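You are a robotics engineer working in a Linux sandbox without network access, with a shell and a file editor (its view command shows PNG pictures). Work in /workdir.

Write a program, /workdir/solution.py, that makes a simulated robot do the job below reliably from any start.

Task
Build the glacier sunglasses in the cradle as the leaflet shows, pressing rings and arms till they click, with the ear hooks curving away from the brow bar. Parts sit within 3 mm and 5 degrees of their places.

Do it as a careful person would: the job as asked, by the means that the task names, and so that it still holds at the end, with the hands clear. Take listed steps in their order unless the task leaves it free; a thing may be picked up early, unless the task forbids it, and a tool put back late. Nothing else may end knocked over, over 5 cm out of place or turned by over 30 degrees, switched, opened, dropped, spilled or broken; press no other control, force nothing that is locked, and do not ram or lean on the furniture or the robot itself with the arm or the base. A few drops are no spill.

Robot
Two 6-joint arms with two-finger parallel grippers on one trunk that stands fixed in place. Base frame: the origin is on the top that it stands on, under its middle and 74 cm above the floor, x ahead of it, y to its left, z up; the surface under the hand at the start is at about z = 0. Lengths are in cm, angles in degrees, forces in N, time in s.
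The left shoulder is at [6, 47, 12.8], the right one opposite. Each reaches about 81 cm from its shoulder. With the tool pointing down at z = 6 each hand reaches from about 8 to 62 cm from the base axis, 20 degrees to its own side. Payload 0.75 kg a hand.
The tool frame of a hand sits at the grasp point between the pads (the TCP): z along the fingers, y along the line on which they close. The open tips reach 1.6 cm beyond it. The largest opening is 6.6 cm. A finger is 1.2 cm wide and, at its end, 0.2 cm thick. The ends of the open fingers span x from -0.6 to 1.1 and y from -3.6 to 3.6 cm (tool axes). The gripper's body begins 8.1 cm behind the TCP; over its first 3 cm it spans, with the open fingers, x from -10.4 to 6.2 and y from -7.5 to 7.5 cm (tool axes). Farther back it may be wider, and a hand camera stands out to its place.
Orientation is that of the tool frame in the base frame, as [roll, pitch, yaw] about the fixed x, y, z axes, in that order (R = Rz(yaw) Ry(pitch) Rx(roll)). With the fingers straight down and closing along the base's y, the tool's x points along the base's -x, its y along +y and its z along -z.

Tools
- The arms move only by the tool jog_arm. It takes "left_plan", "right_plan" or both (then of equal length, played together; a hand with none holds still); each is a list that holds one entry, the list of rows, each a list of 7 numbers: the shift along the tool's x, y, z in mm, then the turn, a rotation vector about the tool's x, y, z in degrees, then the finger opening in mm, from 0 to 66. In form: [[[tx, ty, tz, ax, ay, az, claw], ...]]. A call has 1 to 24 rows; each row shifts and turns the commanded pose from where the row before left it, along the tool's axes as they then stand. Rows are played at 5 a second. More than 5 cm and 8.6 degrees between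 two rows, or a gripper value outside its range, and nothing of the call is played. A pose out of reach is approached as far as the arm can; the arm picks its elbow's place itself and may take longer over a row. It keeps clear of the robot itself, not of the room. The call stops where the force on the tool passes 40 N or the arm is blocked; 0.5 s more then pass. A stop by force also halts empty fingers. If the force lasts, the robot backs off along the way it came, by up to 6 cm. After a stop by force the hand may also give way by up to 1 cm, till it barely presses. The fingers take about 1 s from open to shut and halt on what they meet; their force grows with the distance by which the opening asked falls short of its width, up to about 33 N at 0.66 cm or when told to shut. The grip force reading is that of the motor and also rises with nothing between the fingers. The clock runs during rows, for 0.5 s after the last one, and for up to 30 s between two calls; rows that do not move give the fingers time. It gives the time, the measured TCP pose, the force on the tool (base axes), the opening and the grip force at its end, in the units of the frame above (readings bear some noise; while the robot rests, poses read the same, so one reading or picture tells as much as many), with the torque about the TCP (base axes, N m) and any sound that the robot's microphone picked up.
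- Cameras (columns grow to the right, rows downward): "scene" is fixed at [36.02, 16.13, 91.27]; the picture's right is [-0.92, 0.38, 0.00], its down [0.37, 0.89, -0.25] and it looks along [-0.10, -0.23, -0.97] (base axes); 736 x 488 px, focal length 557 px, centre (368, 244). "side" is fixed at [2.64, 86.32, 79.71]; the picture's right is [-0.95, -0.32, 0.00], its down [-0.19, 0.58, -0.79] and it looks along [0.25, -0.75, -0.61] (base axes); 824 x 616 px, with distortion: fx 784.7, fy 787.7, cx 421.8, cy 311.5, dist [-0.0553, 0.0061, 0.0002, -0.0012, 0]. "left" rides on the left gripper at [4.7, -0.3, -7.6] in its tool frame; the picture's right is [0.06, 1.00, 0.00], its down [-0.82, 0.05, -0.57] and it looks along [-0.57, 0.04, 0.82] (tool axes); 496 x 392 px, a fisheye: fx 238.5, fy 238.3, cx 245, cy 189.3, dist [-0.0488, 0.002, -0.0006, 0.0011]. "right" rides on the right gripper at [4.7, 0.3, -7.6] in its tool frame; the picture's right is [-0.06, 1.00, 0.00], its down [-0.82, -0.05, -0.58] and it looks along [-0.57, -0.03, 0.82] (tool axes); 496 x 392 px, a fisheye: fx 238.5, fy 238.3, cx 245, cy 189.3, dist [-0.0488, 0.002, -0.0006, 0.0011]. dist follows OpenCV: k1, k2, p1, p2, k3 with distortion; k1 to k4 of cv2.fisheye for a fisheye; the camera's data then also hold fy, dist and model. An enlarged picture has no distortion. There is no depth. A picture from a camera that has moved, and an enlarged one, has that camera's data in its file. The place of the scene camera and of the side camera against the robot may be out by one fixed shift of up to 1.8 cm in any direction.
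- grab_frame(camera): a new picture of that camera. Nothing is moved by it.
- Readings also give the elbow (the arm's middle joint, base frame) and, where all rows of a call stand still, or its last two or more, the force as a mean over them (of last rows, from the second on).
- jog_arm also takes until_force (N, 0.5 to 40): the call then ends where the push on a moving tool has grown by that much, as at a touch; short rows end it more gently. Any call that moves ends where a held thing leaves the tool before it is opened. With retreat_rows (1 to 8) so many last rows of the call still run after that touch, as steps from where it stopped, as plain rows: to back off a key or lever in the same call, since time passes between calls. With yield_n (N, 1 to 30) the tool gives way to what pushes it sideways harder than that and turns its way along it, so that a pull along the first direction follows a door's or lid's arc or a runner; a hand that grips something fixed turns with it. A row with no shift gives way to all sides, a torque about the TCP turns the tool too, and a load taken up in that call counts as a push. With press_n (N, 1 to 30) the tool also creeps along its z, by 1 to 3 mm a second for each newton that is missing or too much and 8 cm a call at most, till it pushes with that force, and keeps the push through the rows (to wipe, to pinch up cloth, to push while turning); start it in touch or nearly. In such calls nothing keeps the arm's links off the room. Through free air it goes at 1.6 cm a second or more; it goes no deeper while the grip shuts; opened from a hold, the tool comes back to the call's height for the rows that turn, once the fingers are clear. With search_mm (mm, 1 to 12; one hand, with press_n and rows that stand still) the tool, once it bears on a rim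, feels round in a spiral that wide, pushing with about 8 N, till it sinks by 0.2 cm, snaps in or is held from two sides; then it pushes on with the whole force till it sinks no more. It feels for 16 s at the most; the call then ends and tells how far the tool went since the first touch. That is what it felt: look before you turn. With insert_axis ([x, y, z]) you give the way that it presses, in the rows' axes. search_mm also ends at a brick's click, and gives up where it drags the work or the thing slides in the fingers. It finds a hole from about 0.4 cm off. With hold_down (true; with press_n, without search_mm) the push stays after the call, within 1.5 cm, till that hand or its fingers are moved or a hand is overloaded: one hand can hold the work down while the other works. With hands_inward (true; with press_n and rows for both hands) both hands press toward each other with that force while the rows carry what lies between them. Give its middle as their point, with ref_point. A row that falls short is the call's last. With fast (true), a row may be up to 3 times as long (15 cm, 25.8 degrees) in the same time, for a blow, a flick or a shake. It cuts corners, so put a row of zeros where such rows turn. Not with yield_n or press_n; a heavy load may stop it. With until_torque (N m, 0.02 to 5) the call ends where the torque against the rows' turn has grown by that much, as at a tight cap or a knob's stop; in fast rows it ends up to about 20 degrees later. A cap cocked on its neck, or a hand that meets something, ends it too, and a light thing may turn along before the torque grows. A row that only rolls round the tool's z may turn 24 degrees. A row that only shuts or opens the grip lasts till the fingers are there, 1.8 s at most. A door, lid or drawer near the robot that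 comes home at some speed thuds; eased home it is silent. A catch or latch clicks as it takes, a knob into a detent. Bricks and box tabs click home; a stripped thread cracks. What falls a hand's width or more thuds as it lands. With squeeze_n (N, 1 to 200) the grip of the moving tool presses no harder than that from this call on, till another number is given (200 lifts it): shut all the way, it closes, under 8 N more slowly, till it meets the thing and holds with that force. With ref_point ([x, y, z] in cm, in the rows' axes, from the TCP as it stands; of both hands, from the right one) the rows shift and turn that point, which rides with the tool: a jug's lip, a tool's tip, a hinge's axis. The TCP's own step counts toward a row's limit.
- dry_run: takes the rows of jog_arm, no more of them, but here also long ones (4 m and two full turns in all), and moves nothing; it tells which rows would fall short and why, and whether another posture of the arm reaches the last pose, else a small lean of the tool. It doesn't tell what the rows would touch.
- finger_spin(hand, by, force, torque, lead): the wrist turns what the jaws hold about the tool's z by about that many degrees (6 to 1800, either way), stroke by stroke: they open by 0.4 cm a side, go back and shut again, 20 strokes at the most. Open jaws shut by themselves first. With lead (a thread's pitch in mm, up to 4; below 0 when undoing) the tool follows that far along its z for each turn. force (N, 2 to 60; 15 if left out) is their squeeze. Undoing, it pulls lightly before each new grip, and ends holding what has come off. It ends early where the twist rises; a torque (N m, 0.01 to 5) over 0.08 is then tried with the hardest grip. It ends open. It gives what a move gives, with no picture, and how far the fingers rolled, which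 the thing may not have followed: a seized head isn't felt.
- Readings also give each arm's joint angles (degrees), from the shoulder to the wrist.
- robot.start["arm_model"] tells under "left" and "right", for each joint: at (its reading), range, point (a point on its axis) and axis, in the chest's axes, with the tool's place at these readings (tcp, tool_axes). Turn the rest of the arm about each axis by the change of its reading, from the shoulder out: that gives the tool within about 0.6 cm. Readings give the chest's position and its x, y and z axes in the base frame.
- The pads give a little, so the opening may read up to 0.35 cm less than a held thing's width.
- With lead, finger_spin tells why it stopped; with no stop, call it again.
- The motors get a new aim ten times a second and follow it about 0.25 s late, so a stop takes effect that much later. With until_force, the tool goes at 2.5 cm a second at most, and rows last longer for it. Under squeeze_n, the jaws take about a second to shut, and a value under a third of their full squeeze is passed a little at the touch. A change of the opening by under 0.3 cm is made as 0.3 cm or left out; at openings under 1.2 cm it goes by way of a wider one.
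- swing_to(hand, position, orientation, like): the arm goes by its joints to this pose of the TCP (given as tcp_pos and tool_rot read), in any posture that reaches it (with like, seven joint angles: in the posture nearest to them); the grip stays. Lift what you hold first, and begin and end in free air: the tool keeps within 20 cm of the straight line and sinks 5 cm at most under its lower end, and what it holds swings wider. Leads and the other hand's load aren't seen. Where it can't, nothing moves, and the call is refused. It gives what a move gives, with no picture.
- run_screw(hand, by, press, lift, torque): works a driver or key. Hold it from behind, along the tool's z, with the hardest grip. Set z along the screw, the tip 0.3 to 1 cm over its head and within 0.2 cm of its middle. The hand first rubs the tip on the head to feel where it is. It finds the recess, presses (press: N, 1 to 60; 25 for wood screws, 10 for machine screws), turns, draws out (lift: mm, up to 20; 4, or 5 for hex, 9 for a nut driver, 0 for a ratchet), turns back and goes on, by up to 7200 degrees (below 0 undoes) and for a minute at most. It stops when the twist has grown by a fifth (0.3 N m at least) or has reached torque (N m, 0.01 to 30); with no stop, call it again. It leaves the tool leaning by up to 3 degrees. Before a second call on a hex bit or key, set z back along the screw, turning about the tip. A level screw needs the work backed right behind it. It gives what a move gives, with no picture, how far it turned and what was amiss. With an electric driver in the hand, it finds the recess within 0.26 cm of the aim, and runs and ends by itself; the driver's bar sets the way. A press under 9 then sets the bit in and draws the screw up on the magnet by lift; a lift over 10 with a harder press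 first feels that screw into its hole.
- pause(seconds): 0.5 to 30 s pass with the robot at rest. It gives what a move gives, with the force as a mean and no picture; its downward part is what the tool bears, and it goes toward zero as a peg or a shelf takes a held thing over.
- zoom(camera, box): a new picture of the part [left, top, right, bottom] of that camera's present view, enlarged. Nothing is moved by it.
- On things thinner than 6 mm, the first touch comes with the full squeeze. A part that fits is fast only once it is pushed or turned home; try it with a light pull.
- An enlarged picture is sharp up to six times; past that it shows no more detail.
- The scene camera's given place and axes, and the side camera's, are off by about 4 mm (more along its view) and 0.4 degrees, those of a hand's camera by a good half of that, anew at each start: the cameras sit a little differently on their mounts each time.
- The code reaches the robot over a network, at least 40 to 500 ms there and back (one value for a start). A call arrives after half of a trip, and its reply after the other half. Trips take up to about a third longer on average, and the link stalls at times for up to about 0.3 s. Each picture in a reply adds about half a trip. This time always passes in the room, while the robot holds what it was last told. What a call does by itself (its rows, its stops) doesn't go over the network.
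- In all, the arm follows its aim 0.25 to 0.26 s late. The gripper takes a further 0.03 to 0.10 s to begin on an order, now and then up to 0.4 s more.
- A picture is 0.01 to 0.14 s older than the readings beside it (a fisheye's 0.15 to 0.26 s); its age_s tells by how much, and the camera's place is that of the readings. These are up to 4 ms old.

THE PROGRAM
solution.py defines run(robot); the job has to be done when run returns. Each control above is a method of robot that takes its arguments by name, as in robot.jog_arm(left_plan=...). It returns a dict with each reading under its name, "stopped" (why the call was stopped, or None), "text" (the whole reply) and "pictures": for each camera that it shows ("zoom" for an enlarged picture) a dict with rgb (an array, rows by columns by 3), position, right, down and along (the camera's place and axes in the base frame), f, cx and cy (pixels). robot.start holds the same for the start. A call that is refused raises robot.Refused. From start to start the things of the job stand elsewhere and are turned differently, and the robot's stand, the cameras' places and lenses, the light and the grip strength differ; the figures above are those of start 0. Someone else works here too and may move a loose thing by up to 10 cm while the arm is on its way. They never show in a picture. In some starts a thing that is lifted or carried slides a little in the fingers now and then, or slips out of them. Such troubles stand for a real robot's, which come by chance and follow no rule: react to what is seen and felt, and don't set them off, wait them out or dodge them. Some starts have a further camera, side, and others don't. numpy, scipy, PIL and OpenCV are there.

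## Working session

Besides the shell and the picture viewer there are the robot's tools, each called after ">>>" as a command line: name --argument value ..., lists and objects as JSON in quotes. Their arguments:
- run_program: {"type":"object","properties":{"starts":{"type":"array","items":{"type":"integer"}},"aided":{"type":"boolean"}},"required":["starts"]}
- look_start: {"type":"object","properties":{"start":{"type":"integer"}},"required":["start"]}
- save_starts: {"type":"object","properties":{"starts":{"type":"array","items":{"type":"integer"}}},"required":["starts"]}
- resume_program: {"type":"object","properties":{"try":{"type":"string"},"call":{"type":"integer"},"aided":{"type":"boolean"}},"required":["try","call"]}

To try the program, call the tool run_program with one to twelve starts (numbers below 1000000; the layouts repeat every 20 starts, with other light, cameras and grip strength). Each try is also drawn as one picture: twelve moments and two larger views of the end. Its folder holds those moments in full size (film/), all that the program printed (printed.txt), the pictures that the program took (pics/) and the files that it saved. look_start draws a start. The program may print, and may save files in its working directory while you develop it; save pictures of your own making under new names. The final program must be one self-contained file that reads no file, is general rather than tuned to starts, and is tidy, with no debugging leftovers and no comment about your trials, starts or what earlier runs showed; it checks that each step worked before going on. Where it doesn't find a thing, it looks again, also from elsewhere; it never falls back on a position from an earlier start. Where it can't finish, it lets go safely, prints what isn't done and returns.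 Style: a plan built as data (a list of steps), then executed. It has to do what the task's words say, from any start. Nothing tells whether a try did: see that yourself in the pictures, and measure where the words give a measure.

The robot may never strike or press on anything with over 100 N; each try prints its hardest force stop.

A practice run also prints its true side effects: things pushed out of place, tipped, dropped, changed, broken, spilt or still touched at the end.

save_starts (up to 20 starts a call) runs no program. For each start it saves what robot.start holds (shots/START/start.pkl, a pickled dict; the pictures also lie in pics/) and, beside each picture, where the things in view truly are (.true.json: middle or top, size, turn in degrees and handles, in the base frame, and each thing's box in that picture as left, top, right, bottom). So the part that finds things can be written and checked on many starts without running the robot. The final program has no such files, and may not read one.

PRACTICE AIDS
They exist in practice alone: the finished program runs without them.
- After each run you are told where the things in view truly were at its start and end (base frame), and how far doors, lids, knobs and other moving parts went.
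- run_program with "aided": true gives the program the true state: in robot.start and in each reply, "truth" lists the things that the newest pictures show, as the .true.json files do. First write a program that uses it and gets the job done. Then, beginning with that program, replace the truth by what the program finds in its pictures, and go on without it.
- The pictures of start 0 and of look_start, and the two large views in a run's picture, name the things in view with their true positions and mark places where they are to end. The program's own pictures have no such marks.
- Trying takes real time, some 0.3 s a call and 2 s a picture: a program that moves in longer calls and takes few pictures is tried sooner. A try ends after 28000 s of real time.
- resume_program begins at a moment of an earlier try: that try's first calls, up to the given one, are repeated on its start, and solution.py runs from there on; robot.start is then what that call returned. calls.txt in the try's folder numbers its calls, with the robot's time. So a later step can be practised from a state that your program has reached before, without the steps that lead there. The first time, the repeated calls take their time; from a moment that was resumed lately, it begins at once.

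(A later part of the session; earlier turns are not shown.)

View /workdir/pics/all_scene.png

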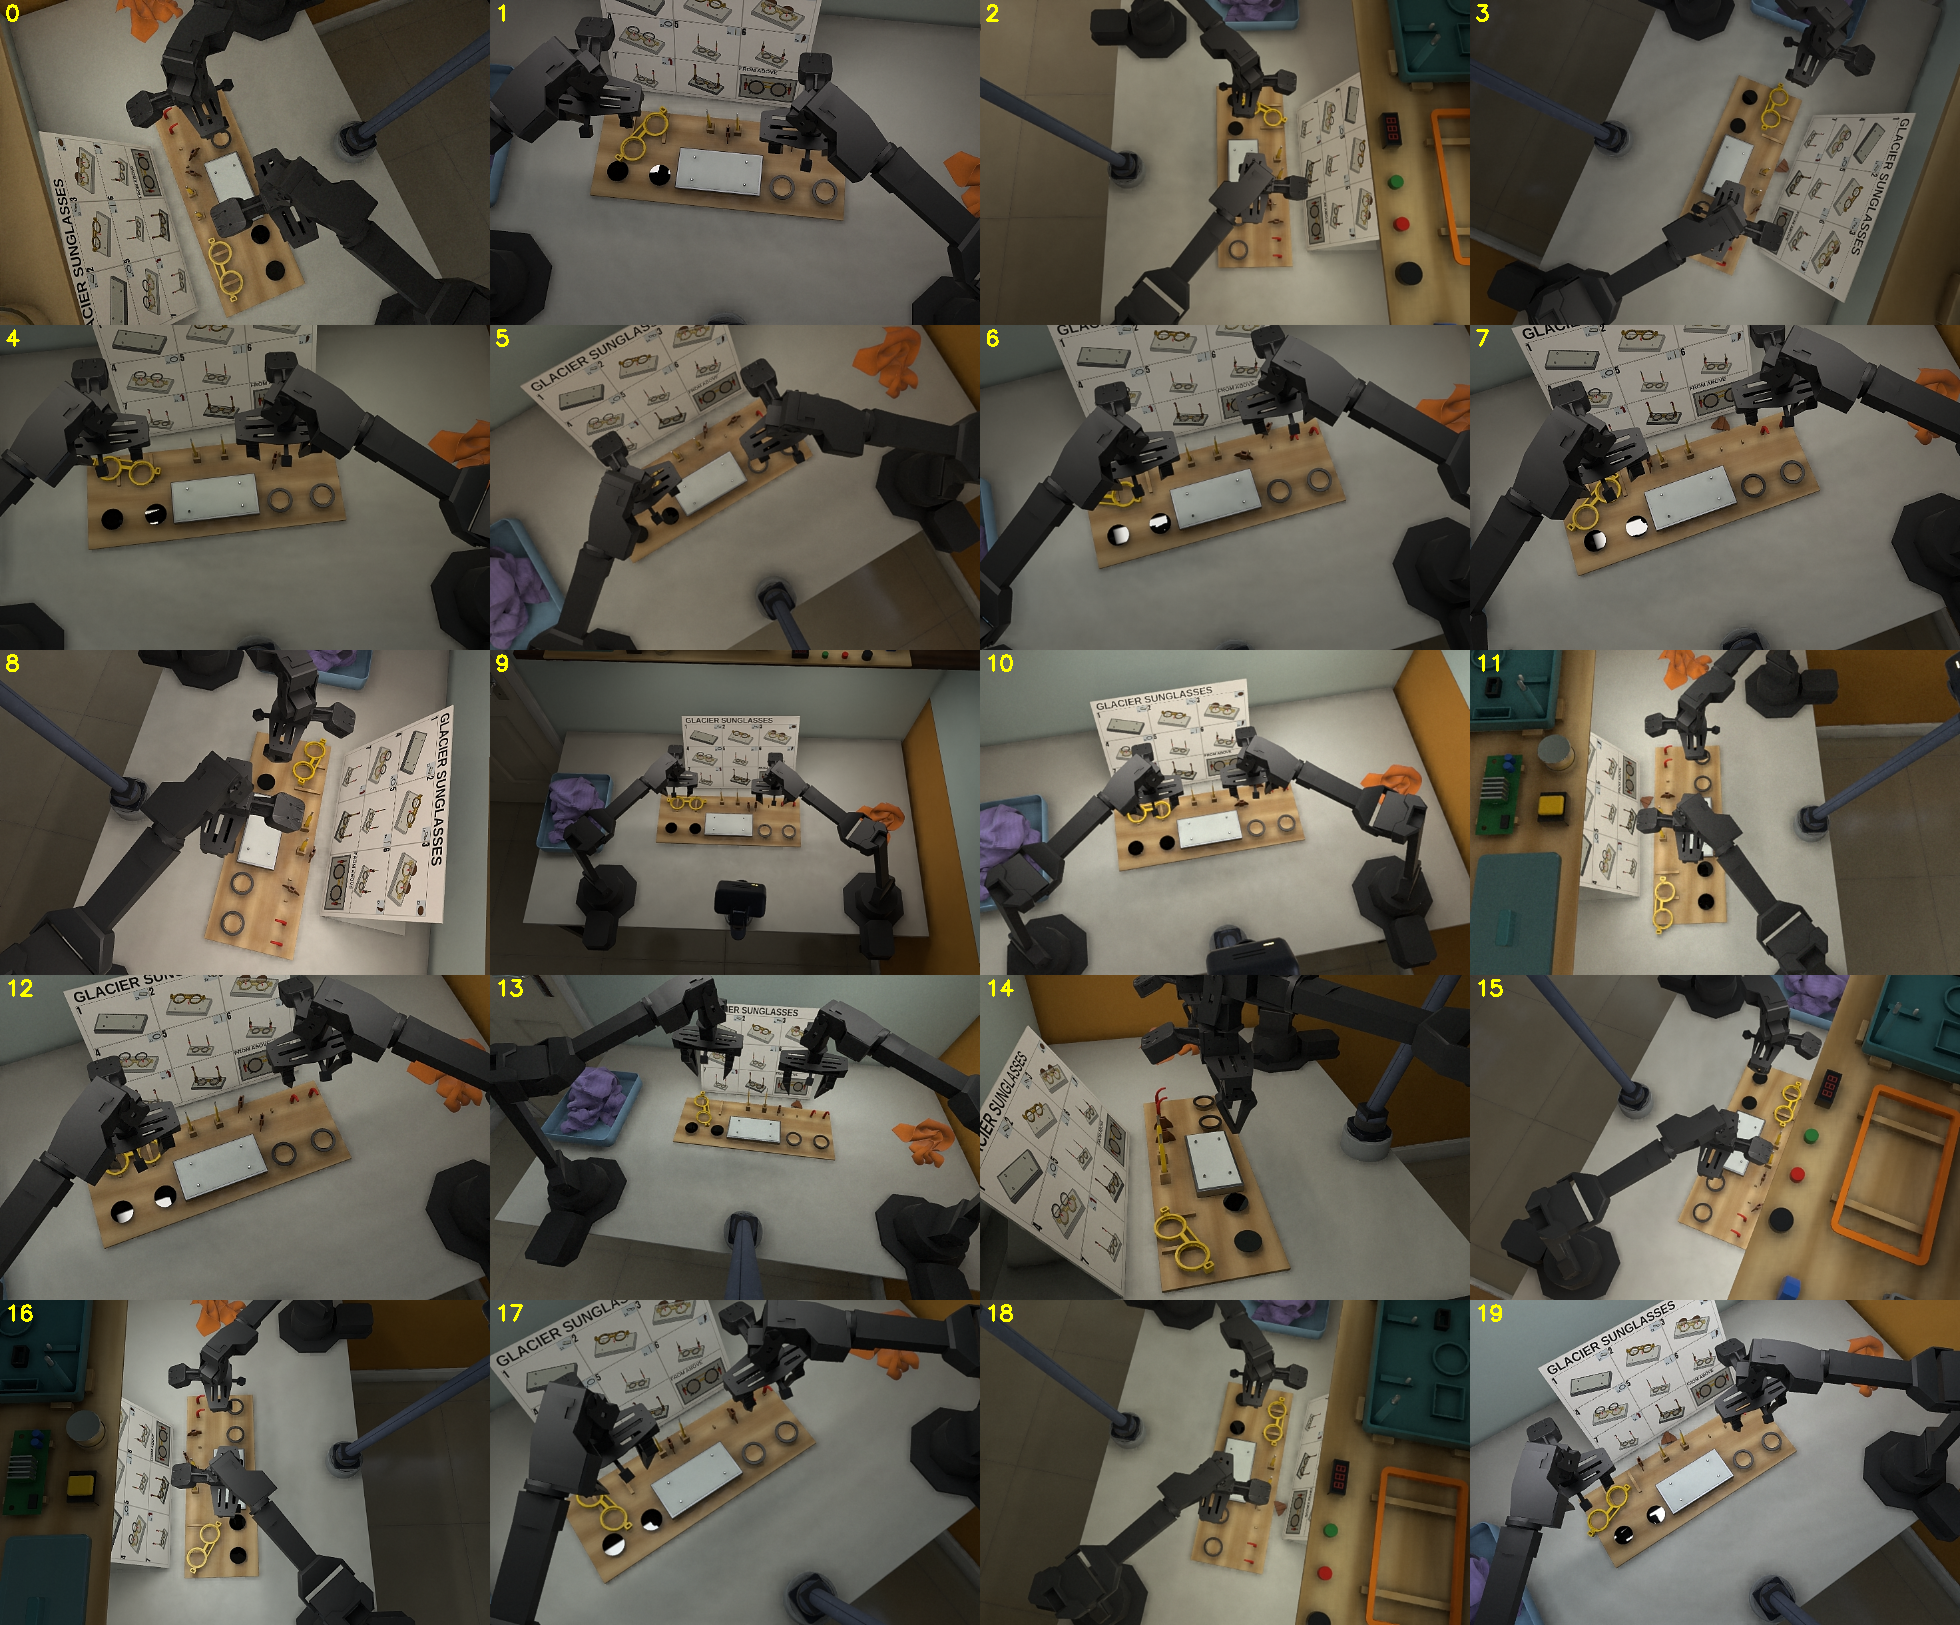

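```bash
cd /workdir; cat > solution.py <<'EOF'
import numpy as np, cv2, pickle
from scipy.spatial.transform import Rotation as Rot

def pose(r,h):
    return np.array(r[h+'_tcp_pos']), Rot.from_euler('xyz', r[h+'_tool_rot'], degrees=True)

def rows_to(p,R,p1,R1,claw,step=3.0,ang=7):
    n=int(max(1,np.ceil(np.linalg.norm(p1-p)/step),np.ceil(np.degrees((R.inv()*R1).magnitude())/ang)))
    rv=(R.inv()*R1).as_rotvec()/n
    out=[]
    for i in range(n):
        d=R.inv().apply((p1-p)/n)*10
        out.append([*map(float,d),*map(float,np.degrees(rv)),claw])
        R=R*Rot.from_rotvec(rv)
    return out

def proj(c,P):
    d=np.array(P)-c['position']
    return c['cx']+c['f']*d@c['right']/(d@c['along']), c['cy']+c['f']*d@c['down']/(d@c['along'])

def run(robot):
    r=robot.start
    down=Rot.from_euler('xyz',[180,0,180],degrees=True)
    for h,y in (('left',40),('right',-40)):
        p,R=pose(r,h)
        r=robot.jog_arm(**{h+'_plan':[rows_to(p,R,np.array([30,y,25.]),down,66)]})
        print(r['text'], list(r['pictures']))
    for cam in ('scene','side'):
        c=robot.grab_frame(camera=cam)['pictures'][cam]
        H,W=c['rgb'].shape[:2]
        for P,s in [((59,4.5,13),25),((63,16,19),8),((63,4,19),8),((63,-9,19),8),((58,16,11),8),((58,4,11),8),((58,-9,11),8),((53,16,4),8),((53,4,4),8),((53,-9,4),8),((33,0,3),10),((41.5,16,2),9),((31,16,2),9),((31,-18,2),9),((42,0,6),9),((42,-12,2),7),((41,-22,3),6)]:
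            u,v=proj(c,P); d=np.linalg.norm(np.array(P)-c['position']); k=s*c['f']/d
            box=[int(max(0,u-k*1.3)),int(max(0,v-k)),int(min(W,u+k*1.3)),int(min(H,v+k))]
            try:
                z=robot.zoom(camera=cam,box=box)
                print(cam,P,box,{a:(b.shape if a=='rgb' else b) for a,b in z['pictures']['zoom'].items()}, z.get('t'))
            except Exception as e: print(e)
EOF
```

```text
(no output)
```

>>> run_program --starts '[10]' --aided true

```text
start 10: the program ran to its end; ended at 13 s after 38 calls; force stops 0; side effects: none; picture: runs/002_start10/film.png
truly, at the start (base frame, cm): glacier frame middle [41.5, 16.2, 2.1], turned -90.0 degrees; dark lens middle [31.0, 21.2, 1.9], turned -90.0 degrees; side shield middle [39.4, -11.1, 2.1], turned 178.0 degrees; ear hook middle [41.1, -20.3, 3.7], turned -90.0 degrees; dark lens middle [31.0, 12.2, 1.9], turned -90.0 degrees; side shield middle [44.8, -16.8, 2.1], turned -12.0 degrees; ear hook middle [41.1, -24.8, 3.7], turned -90.0 degrees; lens ring middle [31.0, -13.8, 1.9], turned -90.0 degrees; temple arm middle [42.7, 2.8, 6.4], turned -90.0 degrees; lens ring middle [31.0, -22.8, 1.9], turned -90.0 degrees; temple arm middle [42.7, -3.2, 6.4], turned -90.0 degrees; frame cradle middle [33.0, -0.3, 1.9], turned -90.0 degrees; small parts board middle [35.5, -0.3, 1.7], turned -90.0 degrees; glacier sunglasses leaflet middle [59.0, 4.5, 13.3], turned -89.0 degrees
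truly, at the end (base frame, cm): glacier frame middle [41.5, 16.2, 2.1], turned -90.0 degrees; dark lens middle [31.0, 21.2, 1.9], turned -90.0 degrees; side shield middle [39.4, -11.1, 2.1], turned 178.0 degrees; ear hook middle [41.1, -20.3, 3.7], turned -90.0 degrees; dark lens middle [31.0, 12.2, 1.9], turned -90.0 degrees; side shield middle [44.8, -16.8, 2.1], turned -12.0 degrees; ear hook middle [41.1, -24.8, 3.7], turned -90.0 degrees; lens ring middle [31.0, -13.8, 1.9], turned -90.0 degrees; temple arm middle [42.7, 2.8, 6.4], turned -90.0 degrees; lens ring middle [31.0, -22.8, 1.9], turned -90.0 degrees; temple arm middle [42.7, -3.2, 6.4], turned -90.0 degrees; purple t-shirt middle [38.2, 58.3, 4.8], its own corners (two of the hem, then the upper outer ends) [[37.4, 67.7, 0.8], [40.1, 57.3, 0.6], [25.3, 66.4, 1.6], [44.2, 65.3, 0.5]], the middle of its top edge [35.0, 47.3, 0.9], 12% lying open; orange cloth middle [35.7, -57.7, 2.0], its own corners [[30.0, -52.7, 0.1], [26.6, -59.2, 0.8], [45.3, -60.8, 0.1], [40.5, -48.5, 0.1]], 23% lying open; laundry tray middle [36.0, 57.5, 2.5], turned -180.0 degrees
1.6, 'cx': 1148.8, 'cy': 74.7, 'age_s': 0.02, 'rgb': (613, 824, 3)} None
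side (53, -9, 4) [366, 294, 422, 338] {'position': array([-129.41,  164.71,  143.55]), 'right': array([-0.7179, -0.6962,  0.    ]), 'down': array([-0.3337,  0.3441, -0.8776]), 'along': array([ 0.611 , -0.63  , -0.4794]), 'f': 10989.0, 'cx': 801.5, 'cy': 243.5, 'age_s': 0.041, 'rgb': (613, 824, 3)} None
side (33, 0, 3) [378, 318, 453, 376] {'position': array([-129.41,  164.71,  143.55]), 'right': array([-0.7179, -0.6962,  0.    ]), 'down': array([-0.3337,  0.3441, -0.8776]), 'along': array([ 0.611 , -0.63  , -0.4794]), 'f': 8321.6, 'cx': 478.3, 'cy': -68.8, 'age_s': 0.041, 'rgb': (613, 824, 3)} None
side (41.5, 16, 2) [330, 332, 399, 385] {'position': array([-129.41,  164.71,  143.55]), 'right': array([-0.7179, -0.6962,  0.    ]), 'down': array([-0.3337,  0.3441, -0.8776]), 'along': array([ 0.611 , -0.63  , -0.4794]), 'f': 9102.2, 'cx': 1076.8, 'cy': -237.0, 'age_s': 0.028, 'rgb': (613, 824, 3)} None
side (31, 16, 2) [351, 343, 421, 397] {'position': array([-129.41,  164.71,  143.55]), 'right': array([-0.7179, -0.6962,  0.    ]), 'down': array([-0.3337,  0.3441, -0.8776]), 'along': array([ 0.611 , -0.63  , -0.4794]), 'f': 8931.8, 'cx': 819.4, 'cy': -356.9, 'age_s': 0.048, 'rgb': (613, 824, 3)} None
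side (31, -18, 2) [422, 308, 488, 358] {'position': array([-129.41,  164.71,  143.55]), 'right': array([-0.7179, -0.6962,  0.    ]), 'down': array([-0.3337,  0.3441, -0.8776]), 'along': array([ 0.611 , -0.63  , -0.4794]), 'f': 9638.5, 'cx': 4.1, 'cy': 43.3, 'age_s': 0.022, 'rgb': (613, 824, 3)} None
side (42, 0, 6) [364, 305, 431, 356] {'position': array([-129.41,  164.71,  143.55]), 'right': array([-0.7179, -0.6962,  0.    ]), 'down': array([-0.3337,  0.3441, -0.8776]), 'along': array([ 0.611 , -0.63  , -0.4794]), 'f': 9463.2, 'cx': 704.9, 'cy': 77.9, 'age_s': 0.022, 'rgb': (613, 824, 3)} None
side (42, -12, 2) [396, 309, 446, 348] {'position': array([-129.41,  164.71,  143.55]), 'right': array([-0.7179, -0.6962,  0.    ]), 'down': array([-0.3337,  0.3441, -0.8776]), 'along': array([ 0.611 , -0.63  , -0.4794]), 'f': 11927.6, 'cx': 424.0, 'cy': 49.1, 'age_s': 0.043, 'rgb': (613, 824, 3)} None
side (41, -22, 3) [421, 301, 463, 333] {'position': array([-129.41,  164.71,  143.55]), 'right': array([-0.7179, -0.6962,  0.    ]), 'down': array([-0.3337,  0.3441, -0.8776]), 'along': array([ 0.611 , -0.63  , -0.4794]), 'f': 11927.6, 'cx': 105.3, 'cy': 223.5, 'age_s': 0.04, 'rgb': (613, 824, 3)} None
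```

```bash
cd /workdir; ls runs/002_start10 runs/002_start10/pics; head -50 runs/002_start10/printed.txt | cut -c1-250; cat runs/002_start10/calls.txt | head
```

```text
runs/002_start10:
calls.txt
film
film.png
pics
printed.txt
solution.py

runs/002_start10/pics:
000_left.json
000_left.png
000_right.json
000_right.png
000_scene.json
000_scene.png
000_side.json
000_side.png
004_scene.json
004_scene.png
005_zoom.json
005_zoom.png
006_zoom.json
006_zoom.png
007_zoom.json
007_zoom.png
008_zoom.json
008_zoom.png
009_zoom.json
009_zoom.png
010_zoom.json
010_zoom.png
011_zoom.json
011_zoom.png
012_zoom.json
012_zoom.png
013_zoom.json
013_zoom.png
014_zoom.json
014_zoom.png
015_zoom.json
015_zoom.png
016_zoom.json
016_zoom.png
017_zoom.json
017_zoom.png
018_zoom.json
018_zoom.png
019_zoom.json
019_zoom.png
020_zoom.json
020_zoom.png
021_zoom.json
021_zoom.png
022_side.json
022_side.png
023_zoom.json
023_zoom.png
024_zoom.json
024_zoom.png
025_zoom.json
025_zoom.png
026_zoom.json
026_zoom.png
027_zoom.json
027_zoom.png
028_zoom.json
028_zoom.png
030_zoom.json
030_zoom.png
031_zoom.json
031_zoom.png
032_zoom.json
032_zoom.png
033_zoom.json
033_zoom.png
034_zoom.json
034_zoom.png
035_zoom.json
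035_zoom.png
036_zoom.json
036_zoom.png
037_zoom.json
037_zoom.png
038_zoom.json
038_zoom.png
039_zoom.json
039_zoom.png
040_zoom.json
040_zoom.png
t: 2.6
left_tcp_pos: [30.27, 39.87, 24.97]
left_tool_rot: [-179.4, 0.3, -179.8]
left_ft_force: [8.0, -2.3, 2.5]
left_moment: [-0.03, -0.33, 0.03]
left_grip_width: 6.59
left_grip_force: 0.1
left_joint angles: [16.0, -20.3, 0.0, 106.6, 0.5, 93.3, 16.2]
left_elbow: [1.4, 48.31, 43.01]
right_tcp_pos: [33.24, -11.74, 22.05]
right_tool_rot: [-179.3, -0.6, -179.7]
right_ft_force: [0.2, 0.0, -0.3]
right_moment: [0.04, -0.05, 0.01]
right_grip_width: 6.59
right_grip_force: 0.0
right_joint angles: [52.3, 18.1, 0.0, 67.0, 0.1, 95.8, 52.0]
right_elbow: [15.19, -35.1, 39.49]
left joints allow a turn about the tool's z of: [190.0, -160.0]
chest position: [0.0, -0.01, 12.83]
chest axes: [[1.0, 0.0, 0.0], [0.0, 1.0, 0.0], [0.0, 0.0, 1.0]] []
t: 5.4
left_tcp_pos: [30.21, 39.94, 24.96]
left_tool_rot: [-179.4, 0.2, -179.9]
left_ft_force: [4.2, -1.1, 1.6]
left_moment: [0.03, -0.29, -0.02]
left_grip_width: 6.59
left_grip_force: 0.0
left_joint angles: [15.9, -20.3, 0.0, 106.6, 0.5, 93.4, 16.0]
left_elbow: [1.28, 48.32, 43.0]
right_tcp_pos: [29.98, -40.17, 25.03]
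right_tool_rot: [179.5, -0.2, 180.0]
right_ft_force: [6.8, 2.7, 4.8]
right_moment: [-0.16, 0.17, -0.04]
right_grip_width: 6.59
right_grip_force: 0.1
right_joint angles: [15.5, -20.6, 0.0, 106.7, 0.5, 94.0, 15.5]
right_elbow: [1.19, -48.3, 43.01]
right joints allow a turn about the tool's z of: [160.0, -190.0]
chest position: [0.0, -0.01, 12.83]
chest axes: [[1.0, 0.0, 0.0], [0.0, 1.0, 0.0], [0.0, 0.0, 1.0]] []
scene (59, 4.5, 13) [129, 0, 464, 257] {'position': array([-13.18,   3.73, 121.37]), 'right': array([-0.1764, -0.9843,  0.    ]), 'down': array([-0.9028,  0.1618, -0.3986]), 'along': array([ 0.3923, -0.0703, -0.9171]), 'f': 1272.9, 'cx': 503.8, 'cy':
scene (63, 16, 19) [174, 60, 283, 144] {'position': array([-13.18,   3.73, 121.37]), 'right': array([-0.1764, -0.9843,  0.    ]), 'down': array([-0.9028,  0.1618, -0.3986]), 'along': array([ 0.3923, -0.0703, -0.9171]), 'f': 3894.6, 'cx': 1178.4, 'cy'
scene (63, 4, 19) [239, 50, 348, 134] {'position': array([-13.18,   3.73, 121.37]), 'right': array([-0.1764, -0.9843,  0.    ]), 'down': array([-0.9028,  0.1618, -0.3986]), 'along': array([ 0.3923, -0.0703, -0.9171]), 'f': 3894.6, 'cx': 800.8, 'cy': 
scene (63, -9, 19) [308, 40, 417, 124] {'position': array([-13.18,   3.73, 121.37]), 'right': array([-0.1764, -0.9843,  0.    ]), 'down': array([-0.9028,  0.1618, -0.3986]), 'along': array([ 0.3923, -0.0703, -0.9171]), 'f': 3894.6, 'cx': 400.0, 'cy':
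scene (58, 16, 11) [186, 107, 292, 189] {'position': array([-13.18,   3.73, 121.37]), 'right': array([-0.1764, -0.9843,  0.    ]), 'down': array([-0.9028,  0.1618, -0.3986]), 'along': array([ 0.3923, -0.0703, -0.9171]), 'f': 3989.6, 'cx': 1135.7, 'cy
scene (58, 4, 11) [248, 98, 354, 179] {'position': array([-13.18,   3.73, 121.37]), 'right': array([-0.1764, -0.9843,  0.    ]), 'down': array([-0.9028,  0.1618, -0.3986]), 'along': array([ 0.3923, -0.0703, -0.9171]), 'f': 4038.9, 'cx': 771.7, 'cy': 
scene (58, -9, 11) [315, 88, 420, 169] {'position': array([-13.18,   3.73, 121.37]), 'right': array([-0.1764, -0.9843,  0.    ]), 'down': array([-0.9028,  0.1618, -0.3986]), 'along': array([ 0.3923, -0.0703, -0.9171]), 'f': 4038.9, 'cx': 371.0, 'cy':
scene (53, 16, 4) [196, 148, 299, 228] {'position': array([-13.18,   3.73, 121.37]), 'right': array([-0.1764, -0.9843,  0.    ]), 'down': array([-0.9028,  0.1618, -0.3986]), 'along': array([ 0.3923, -0.0703, -0.9171]), 'f': 4089.3, 'cx': 1103.0, 'cy'
scene (53, 4, 4) [256, 139, 359, 218] {'position': array([-13.18,   3.73, 121.37]), 'right': array([-0.1764, -0.9843,  0.    ]), 'down': array([-0.9028,  0.1618, -0.3986]), 'along': array([ 0.3923, -0.0703, -0.9171]), 'f': 4141.1, 'cx': 741.7, 'cy': 
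scene (53, -9, 4) [320, 129, 423, 208] {'position': array([-13.18,   3.73, 121.37]), 'right': array([-0.1764, -0.9843,  0.    ]), 'down': array([-0.9028,  0.1618, -0.3986]), 'along': array([ 0.3923, -0.0703, -0.9171]), 'f': 4141.1, 'cx': 346.4, 'cy':
1 2.6 s jog_arm
2 5.4 s jog_arm
3 5.5 s grab_frame
4 5.7 s zoom
5 5.9 s zoom
6 6.1 s zoom
7 6.3 s zoom
8 6.5 s zoom
9 6.8 s zoom
10 7.0 s zoom
```

View /workdir/runs/002_start10/pics/005_zoom.png

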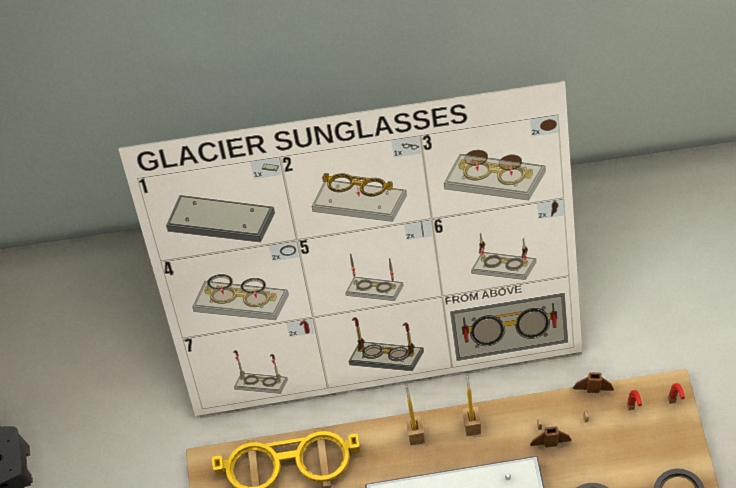

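```bash
cd /workdir; cat > mont.py <<'EOF'
import sys,cv2,numpy as np
def mont(files,out,cols=3,w=660,label=True):
    ims=[]
    for f in files:
        im=cv2.imread(f) if isinstance(f,str) else f
        h=int(w*im.shape[0]/im.shape[1]); im=cv2.resize(im,(w,h),interpolation=cv2.INTER_AREA if w<im.shape[1] else cv2.INTER_CUBIC)
        if label and isinstance(f,str): cv2.putText(im,f.split('/')[-1],(5,16),0,0.5,(0,255,255),1)
        ims.append(im)
    H=max(i.shape[0] for i in ims)
    ims=[np.vstack([i,np.zeros((H-i.shape[0],w,3),np.uint8)]) for i in ims]
    while len(ims)%cols: ims.append(np.zeros_like(ims[0]))
    cv2.imwrite(out,np.vstack([np.hstack(ims[i:i+cols]) for i in range(0,len(ims),cols)]))
if __name__=='__main__':
    mont(sys.argv[4:],sys.argv[1],int(sys.argv[2]),int(sys.argv[3]))
EOF
python3 mont.py pics/m1.png 3 640 runs/002_start10/pics/0{06,07,08,09,10,11,12,13,14}_zoom.png; python3 mont.py pics/m2.png 3 640 runs/002_start10/pics/0{15,16,17,18,19,20,21}_zoom.png
```

```text
(no output)
```

View /workdir/pics/m1.png

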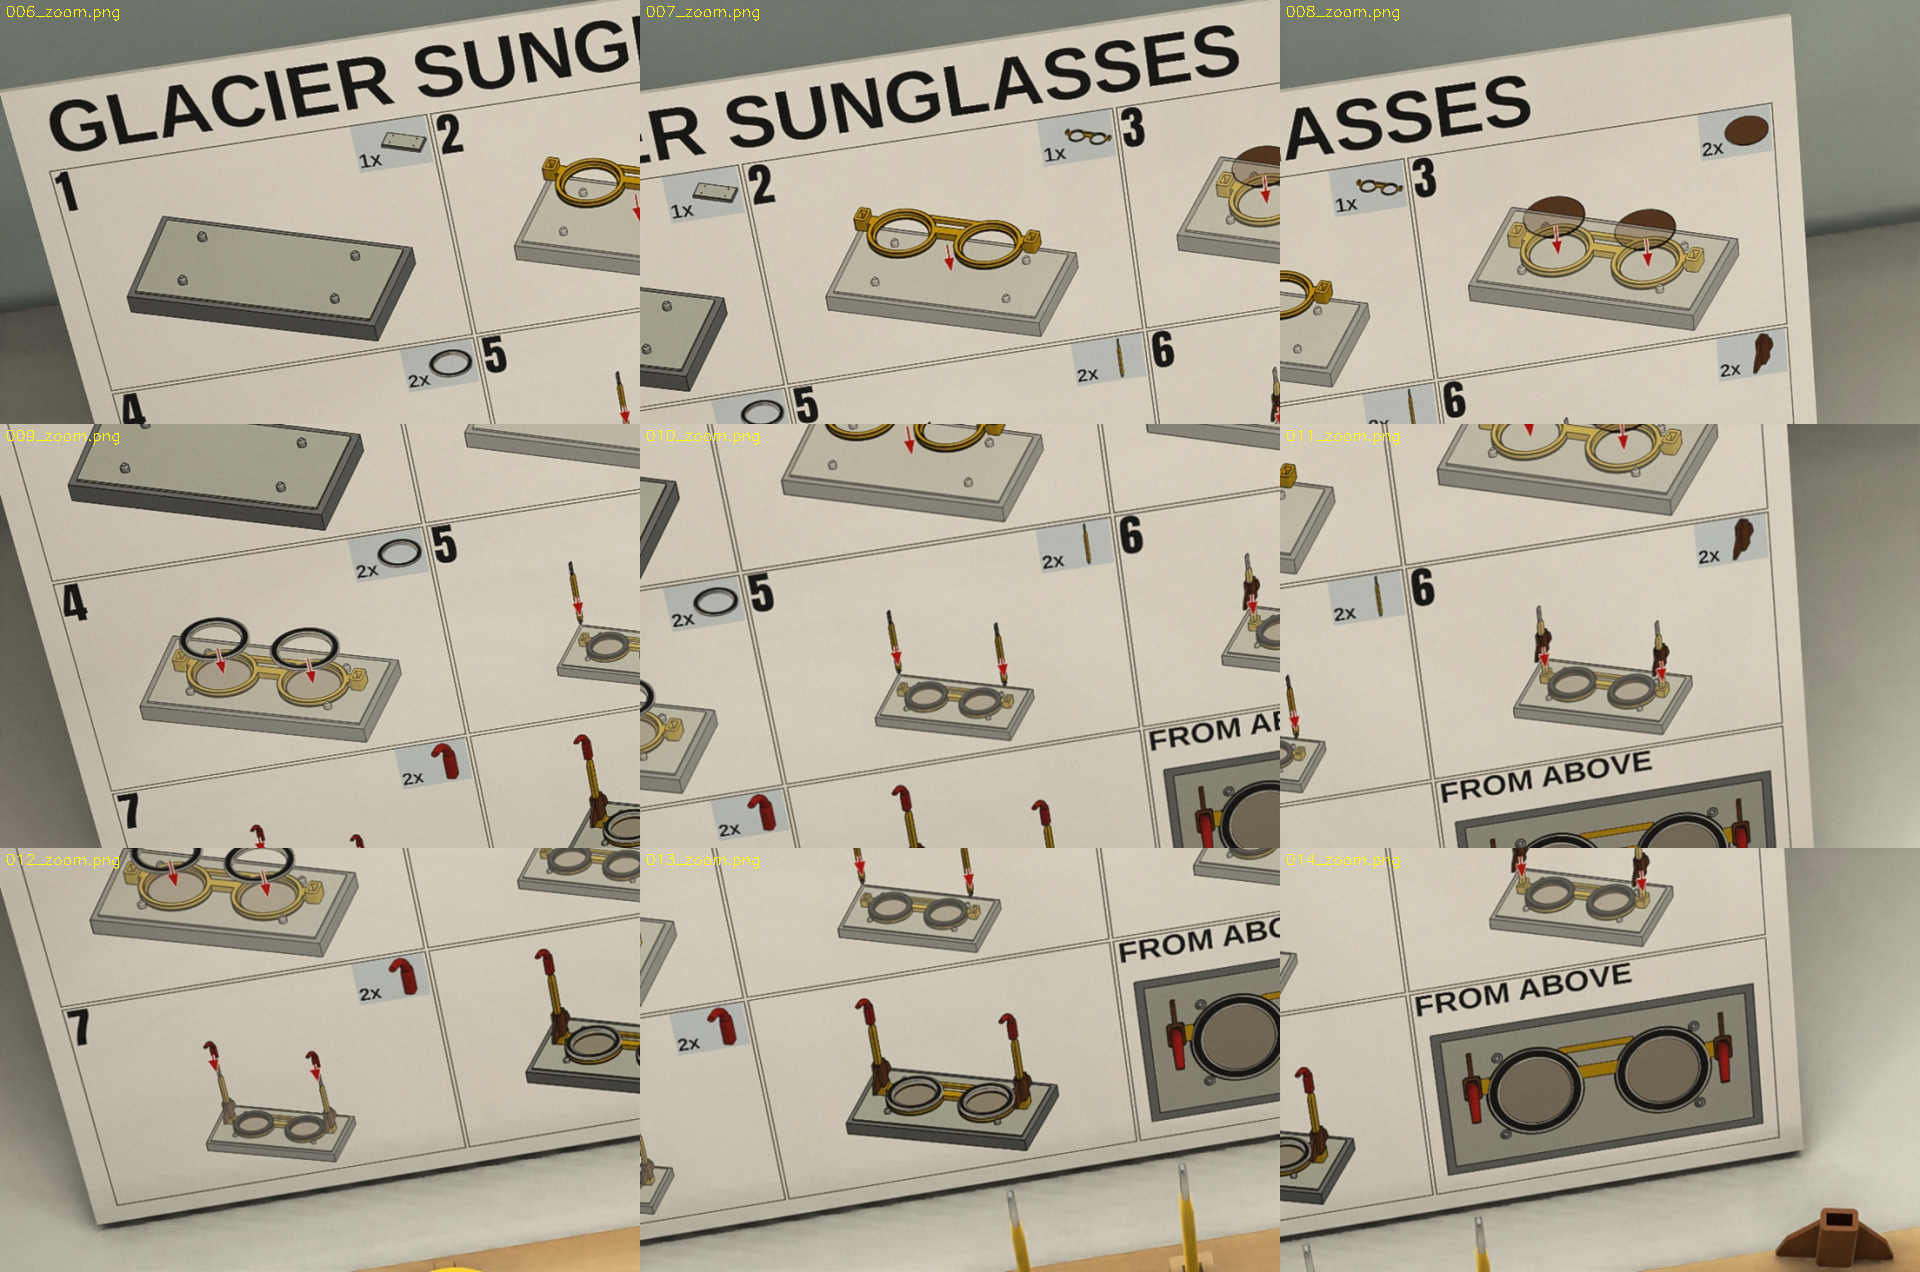

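View /workdir/pics/m2.png

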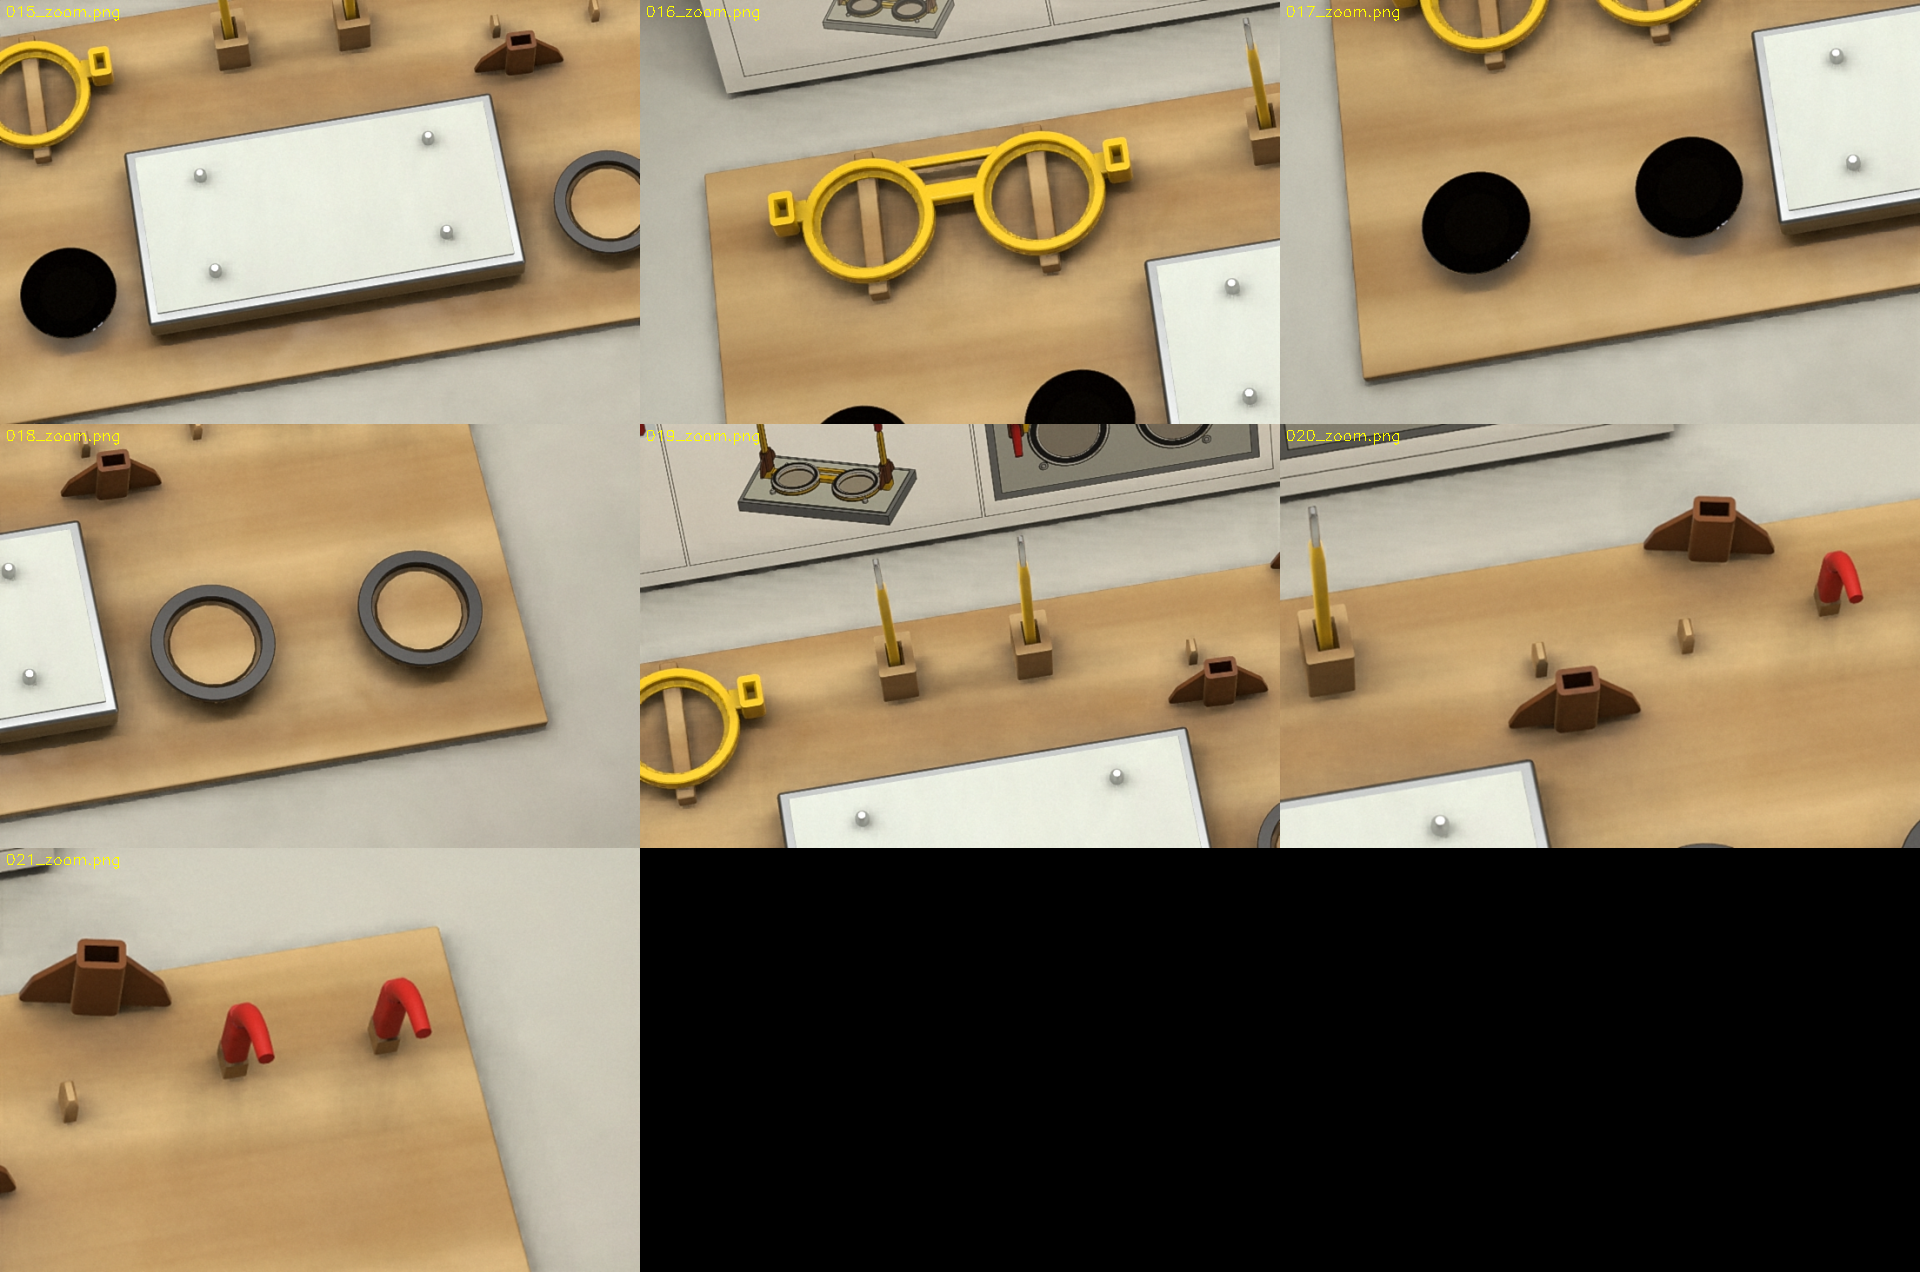

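```bash
cd /workdir; cat > lib0.py <<'EOF'
import numpy as np, cv2, pickle
from scipy.spatial.transform import Rotation as Rot
DOWN=Rot.from_euler('xyz',[180,0,180],degrees=True)
def pose(r,h):
    return np.array(r[h+'_tcp_pos']), Rot.from_euler('xyz', r[h+'_tool_rot'], degrees=True)
def rows_to(p,R,p1,R1,claw,step=3.0,ang=7):
    n=int(max(1,np.ceil(np.linalg.norm(p1-p)/step),np.ceil(np.degrees((R.inv()*R1).magnitude())/ang)))
    rv=(R.inv()*R1).as_rotvec()/n
    out=[]
    for i in range(n):
        d=R.inv().apply((p1-p)/n)*10
        out.append([*map(float,d),*map(float,np.degrees(rv)),claw])
        R=R*Rot.from_rotvec(rv)
    return out
def proj(c,P):
    d=np.array(P,float)-c['position']
    x,y,z=d@c['right'],d@c['down'],d@c['along']
    if c.get('model')=='fisheye':
        r=np.hypot(x,y); th=np.arctan2(r,z); k=c['dist']
        td=th*(1+k[0]*th**2+k[1]*th**4+k[2]*th**6+k[3]*th**8)
        return c['cx']+c['f']*td*x/r, c['cy']+c['fy']*td*y/r
    return c['cx']+c['f']*x/z, c['cy']+c['f']*y/z
def ori(yaw=0,pitch=0,roll=0):
    return Rot.from_euler('z',yaw,degrees=True)*Rot.from_euler('y',pitch,degrees=True)*Rot.from_euler('x',roll,degrees=True)*DOWN
class X:
    def __init__(s,robot): s.robot=robot; s.r=robot.start; s.log=[]
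    def go(s,h,p,R,claw=66,**kw):
        p0,R0=pose(s.r,h)
        rows=rows_to(p0,R0,np.array(p,float),R,claw)
        for i in range(0,len(rows),24):
            s.r=s.robot.jog_arm(**{h+'_plan':[rows[i:i+24]]},**kw)
        p1,R1=pose(s.r,h)
        print(h,'go',p,'err',np.round(p1-p,2),np.round(np.degrees((R1*R.inv()).as_rotvec()),1),s.r['stopped'],s.r[h+'_ft_force'])
    def grab(s,cam):
        r=s.robot.grab_frame(camera=cam); c=r['pictures'][cam]; s.log.append((cam,c,{k:v for k,v in s.r.items() if k!='pictures'},r.get('truth'))); return c
    def zoom(s,cam,c,P,size):
        H,W=c['rgb'].shape[:2]
        u,v=proj(c,P); d=np.linalg.norm(np.array(P)-c['position']); k=size*c['f']/d
        box=[int(max(0,u-k*W/H)),int(max(0,v-k)),int(min(W,u+k*W/H)),int(min(H,v+k))]
        try: z=s.robot.zoom(camera=cam,box=box)['pictures']['zoom']
        except Exception as e: print('zoom',box,e); return
        s.log.append(('zoom_'+cam,z,box,P)); return z
    def save(s): pickle.dump(s.log,open('log.pkl','wb'))
EOF
cat lib0.py > solution.py; cat >> solution.py <<'EOF'
def run(robot):
    x=X(robot)
    x.go('right',[30,-40,25],DOWN)
    h='left'
    x.go(h,[33,10,20],DOWN)
    x.go(h,[33,0,10],DOWN)
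    c=x.grab(h)
    for P,s in [((33,-.3,3),8),((33,5,3),3),((42.7,2.8,3),2.5),((42.7,2.8,11),2.5),((39.4,-11.1,2),3)]:
        z=x.zoom(h,c,P,s); print({a:(b.shape if a=='rgb' else b) for a,b in z.items()}, x.log[-1][2])
    print({a:(b.shape if a=='rgb' else b) for a,b in c.items()})
    for k,d in enumerate([[0,0,0]]*2+[[1,0,0]]*6+[[-1,0,0]]*6+[[0,1,0]]*6+[[0,-1,0]]*6+[[0,0,1]]*6+[[0,0,-1]]*6):
        r=robot.jog_arm(left_plan=[[[*d,0,0,0,66]]]); x.r=r
        print(d,r['left_tcp_pos'],r['left_tool_rot'],r['left_ft_force'],r['left_joint angles'])
    x.go(h,[33,16,10],DOWN)
    x.go(h,[40,16,7],DOWN)
    c=x.grab(h)
    for P,s in [((41.5,16.2,2),7),((41.5,19.5,2),3.2),((41.5,23,2),1.5),((41.5,16.2,2),2),]:
        z=x.zoom(h,c,P,s)
    x.go(h,[31,16,8],DOWN)
    x.go(h,[31,21.2,5],DOWN)
    c=x.grab(h)
    x.zoom(h,c,(31,21.2,2),3.5)
    x.go(h,[31,21.2,5],DOWN,claw=0)
    c=x.grab(h)
    x.zoom(h,c,(31,21.2,5),3)
    x.save()
EOF
```

```text
(no output)
```

>>> run_program --starts '[10]' --aided true

```text
start 10: the program ran to its end; ended at 48 s after 61 calls; force stops 0; side effects: none; picture: runs/003_start10/film.png
truly, at the start (base frame, cm): glacier frame middle [41.5, 16.2, 2.1], turned -90.0 degrees; dark lens middle [31.0, 21.2, 1.9], turned -90.0 degrees; side shield middle [39.4, -11.1, 2.1], turned 178.0 degrees; ear hook middle [41.1, -20.3, 3.7], turned -90.0 degrees; dark lens middle [31.0, 12.2, 1.9], turned -90.0 degrees; side shield middle [44.8, -16.8, 2.1], turned -12.0 degrees; ear hook middle [41.1, -24.8, 3.7], turned -90.0 degrees; lens ring middle [31.0, -13.8, 1.9], turned -90.0 degrees; temple arm middle [42.7, 2.8, 6.4], turned -90.0 degrees; lens ring middle [31.0, -22.8, 1.9], turned -90.0 degrees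; temple arm middle [42.7, -3.2, 6.4], turned -90.0 degrees; frame cradle middle [33.0, -0.3, 1.9], turned -90.0 degrees; small parts board middle [35.5, -0.3, 1.7], turned -90.0 degrees; glacier sunglasses leaflet middle [59.0, 4.5, 13.3], turned -89.0 degrees
truly, at the end (base frame, cm): glacier frame middle [41.5, 16.2, 2.1], turned -90.0 degrees; dark lens middle [31.0, 21.2, 1.9], turned -90.0 degrees; side shield middle [39.4, -11.1, 2.1], turned 178.0 degrees; ear hook middle [41.1, -20.3, 3.7], turned -90.0 degrees; dark lens middle [31.0, 12.2, 1.9], turned -90.0 degrees; side shield middle [44.8, -16.8, 2.1], turned -12.0 degrees; ear hook middle [41.1, -24.8, 3.7], turned -90.0 degrees; lens ring middle [31.0, -13.8, 1.9], turned -90.0 degrees; temple arm middle [42.7, 2.8, 6.4], turned -90.0 degrees; lens ring middle [31.0, -22.8, 1.9], turned -90.0 degrees; temple arm middle [42.7, -3.2, 6.4], turned -90.0 degrees; frame cradle middle [33.0, -0.3, 1.9], turned -90.0 degrees; small parts board middle [35.5, -0.3, 1.7], turned -90.0 degrees; orange cloth middle [35.7, -57.7, 2.0], its own corners [[30.0, -52.7, 0.1], [26.6, -59.2, 0.8], [45.3, -60.8, 0.1], [40.5, -48.5, 0.1]], 23% lying open; glacier sunglasses leaflet middle [59.0, 4.5, 13.3], turned -89.0 degrees; laundry tray middle [36.0, 57.5, 2.5], turned -180.0 degrees
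79.1, -0.5, 179.9] [10.8, -20.4, 0.5] [60.1, 42.4, 0.0, 51.4, 0.0, 87.3, 59.9]
[0, -1, 0] [33.0, 0.04, 9.01] [179.1, -0.5, 179.9] [3.9, -6.9, -1.7] [60.1, 42.3, 0.0, 51.4, 0.0, 87.3, 59.9]
[0, -1, 0] [33.01, 0.03, 9.04] [179.1, -0.4, 179.9] [-2.2, 4.8, -3.8] [60.1, 42.3, 0.0, 51.4, 0.0, 87.3, 59.9]
[0, -1, 0] [33.09, -0.07, 9.26] [179.4, -0.3, 179.9] [-4.7, 8.3, -3.9] [60.1, 42.3, 0.0, 51.0, 0.0, 87.4, 59.9]
[0, -1, 0] [33.15, -0.15, 9.51] [179.6, -0.2, 179.9] [-7.4, 10.7, -4.7] [60.1, 42.3, 0.0, 50.5, 0.0, 87.6, 59.9]
[0, -1, 0] [33.18, -0.21, 9.69] [179.8, -0.1, 179.9] [-7.5, 14.2, -4.7] [60.1, 42.3, 0.0, 50.2, 0.0, 87.7, 59.9]
[0, -1, 0] [33.25, -0.32, 9.95] [180.0, 0.1, 179.9] [-9.6, 16.7, -3.6] [60.1, 42.3, 0.0, 49.7, 0.0, 88.0, 59.9]
[0, 0, 1] [33.25, -0.32, 9.95] [180.0, 0.1, 179.9] [-6.2, 10.7, -1.7] [60.1, 42.4, 0.0, 49.6, 0.0, 88.0, 59.9]
[0, 0, 1] [33.25, -0.33, 9.95] [180.0, 0.1, 179.9] [-4.7, 7.4, -0.6] [60.1, 42.4, 0.0, 49.6, 0.0, 88.0, 59.9]
[0, 0, 1] [33.25, -0.35, 9.94] [-179.9, 0.1, 179.9] [-2.6, 2.9, 1.9] [60.1, 42.4, 0.0, 49.6, 0.0, 87.9, 60.0]
[0, 0, 1] [33.25, -0.37, 9.82] [180.0, 0.1, 179.9] [-5.0, 9.6, 1.2] [60.1, 42.5, 0.0, 49.6, 0.0, 87.9, 60.0]
[0, 0, 1] [33.27, -0.42, 9.81] [-179.8, 0.2, 179.9] [-2.6, 5.4, 2.0] [60.1, 42.5, 0.0, 49.6, 0.0, 87.7, 60.0]
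[0, 0, 1] [33.33, -0.52, 9.75] [-179.6, 0.3, 179.9] [2.4, -3.4, 3.7] [60.1, 42.5, 0.0, 49.7, 0.0, 87.3, 60.0]
[0, 0, -1] [33.32, -0.52, 9.73] [-179.6, 0.3, 179.9] [-2.2, 3.8, 0.4] [60.1, 42.6, 0.0, 49.7, 0.0, 87.3, 60.0]
[0, 0, -1] [33.27, -0.45, 9.69] [-179.9, 0.1, 179.9] [-7.6, 13.5, -3.4] [60.1, 42.6, 0.0, 49.6, 0.0, 87.6, 60.0]
[0, 0, -1] [33.27, -0.45, 9.69] [-179.9, 0.1, 179.9] [-3.9, 9.1, -1.3] [60.1, 42.6, 0.0, 49.6, 0.0, 87.6, 60.0]
[0, 0, -1] [33.23, -0.39, 9.69] [179.9, 0.1, 179.9] [-6.9, 12.2, -4.3] [60.1, 42.6, 0.0, 49.6, 0.0, 87.8, 60.0]
[0, 0, -1] [33.22, -0.39, 9.7] [179.9, 0.0, 179.9] [-3.6, 6.5, -2.8] [60.1, 42.7, 0.0, 49.6, 0.0, 87.9, 60.0]
[0, 0, -1] [33.22, -0.39, 9.7] [179.9, 0.0, 179.9] [-2.4, 6.7, -2.9] [60.1, 42.7, 0.0, 49.6, 0.0, 87.9, 60.0]
left go [33, 16, 10] err [-0.08 -0.22  0.  ] [0.3 0.2 0.3] None [7.8, -10.4, 0.0]
left go [40, 16, 7] err [-0.25  0.29  0.39] [-0.4  0.  -0. ] None [-8.5, 8.3, -0.3]
left go [31, 16, 8] err [ 0.05 -0.12 -0.54] [-0.1  0.2 -0.2] None [7.3, -9.0, -0.2]
left go [31, 21.2, 5] err [ 0.2  -0.08  0.03] [ 0.2 -0.   0. ] None [7.1, -7.8, -2.8]
left go [31, 21.2, 5] err [ 0.08 -0.02  0.04] [-0.2 -0.1 -0. ] None [5.1, -4.8, -2.7]
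```

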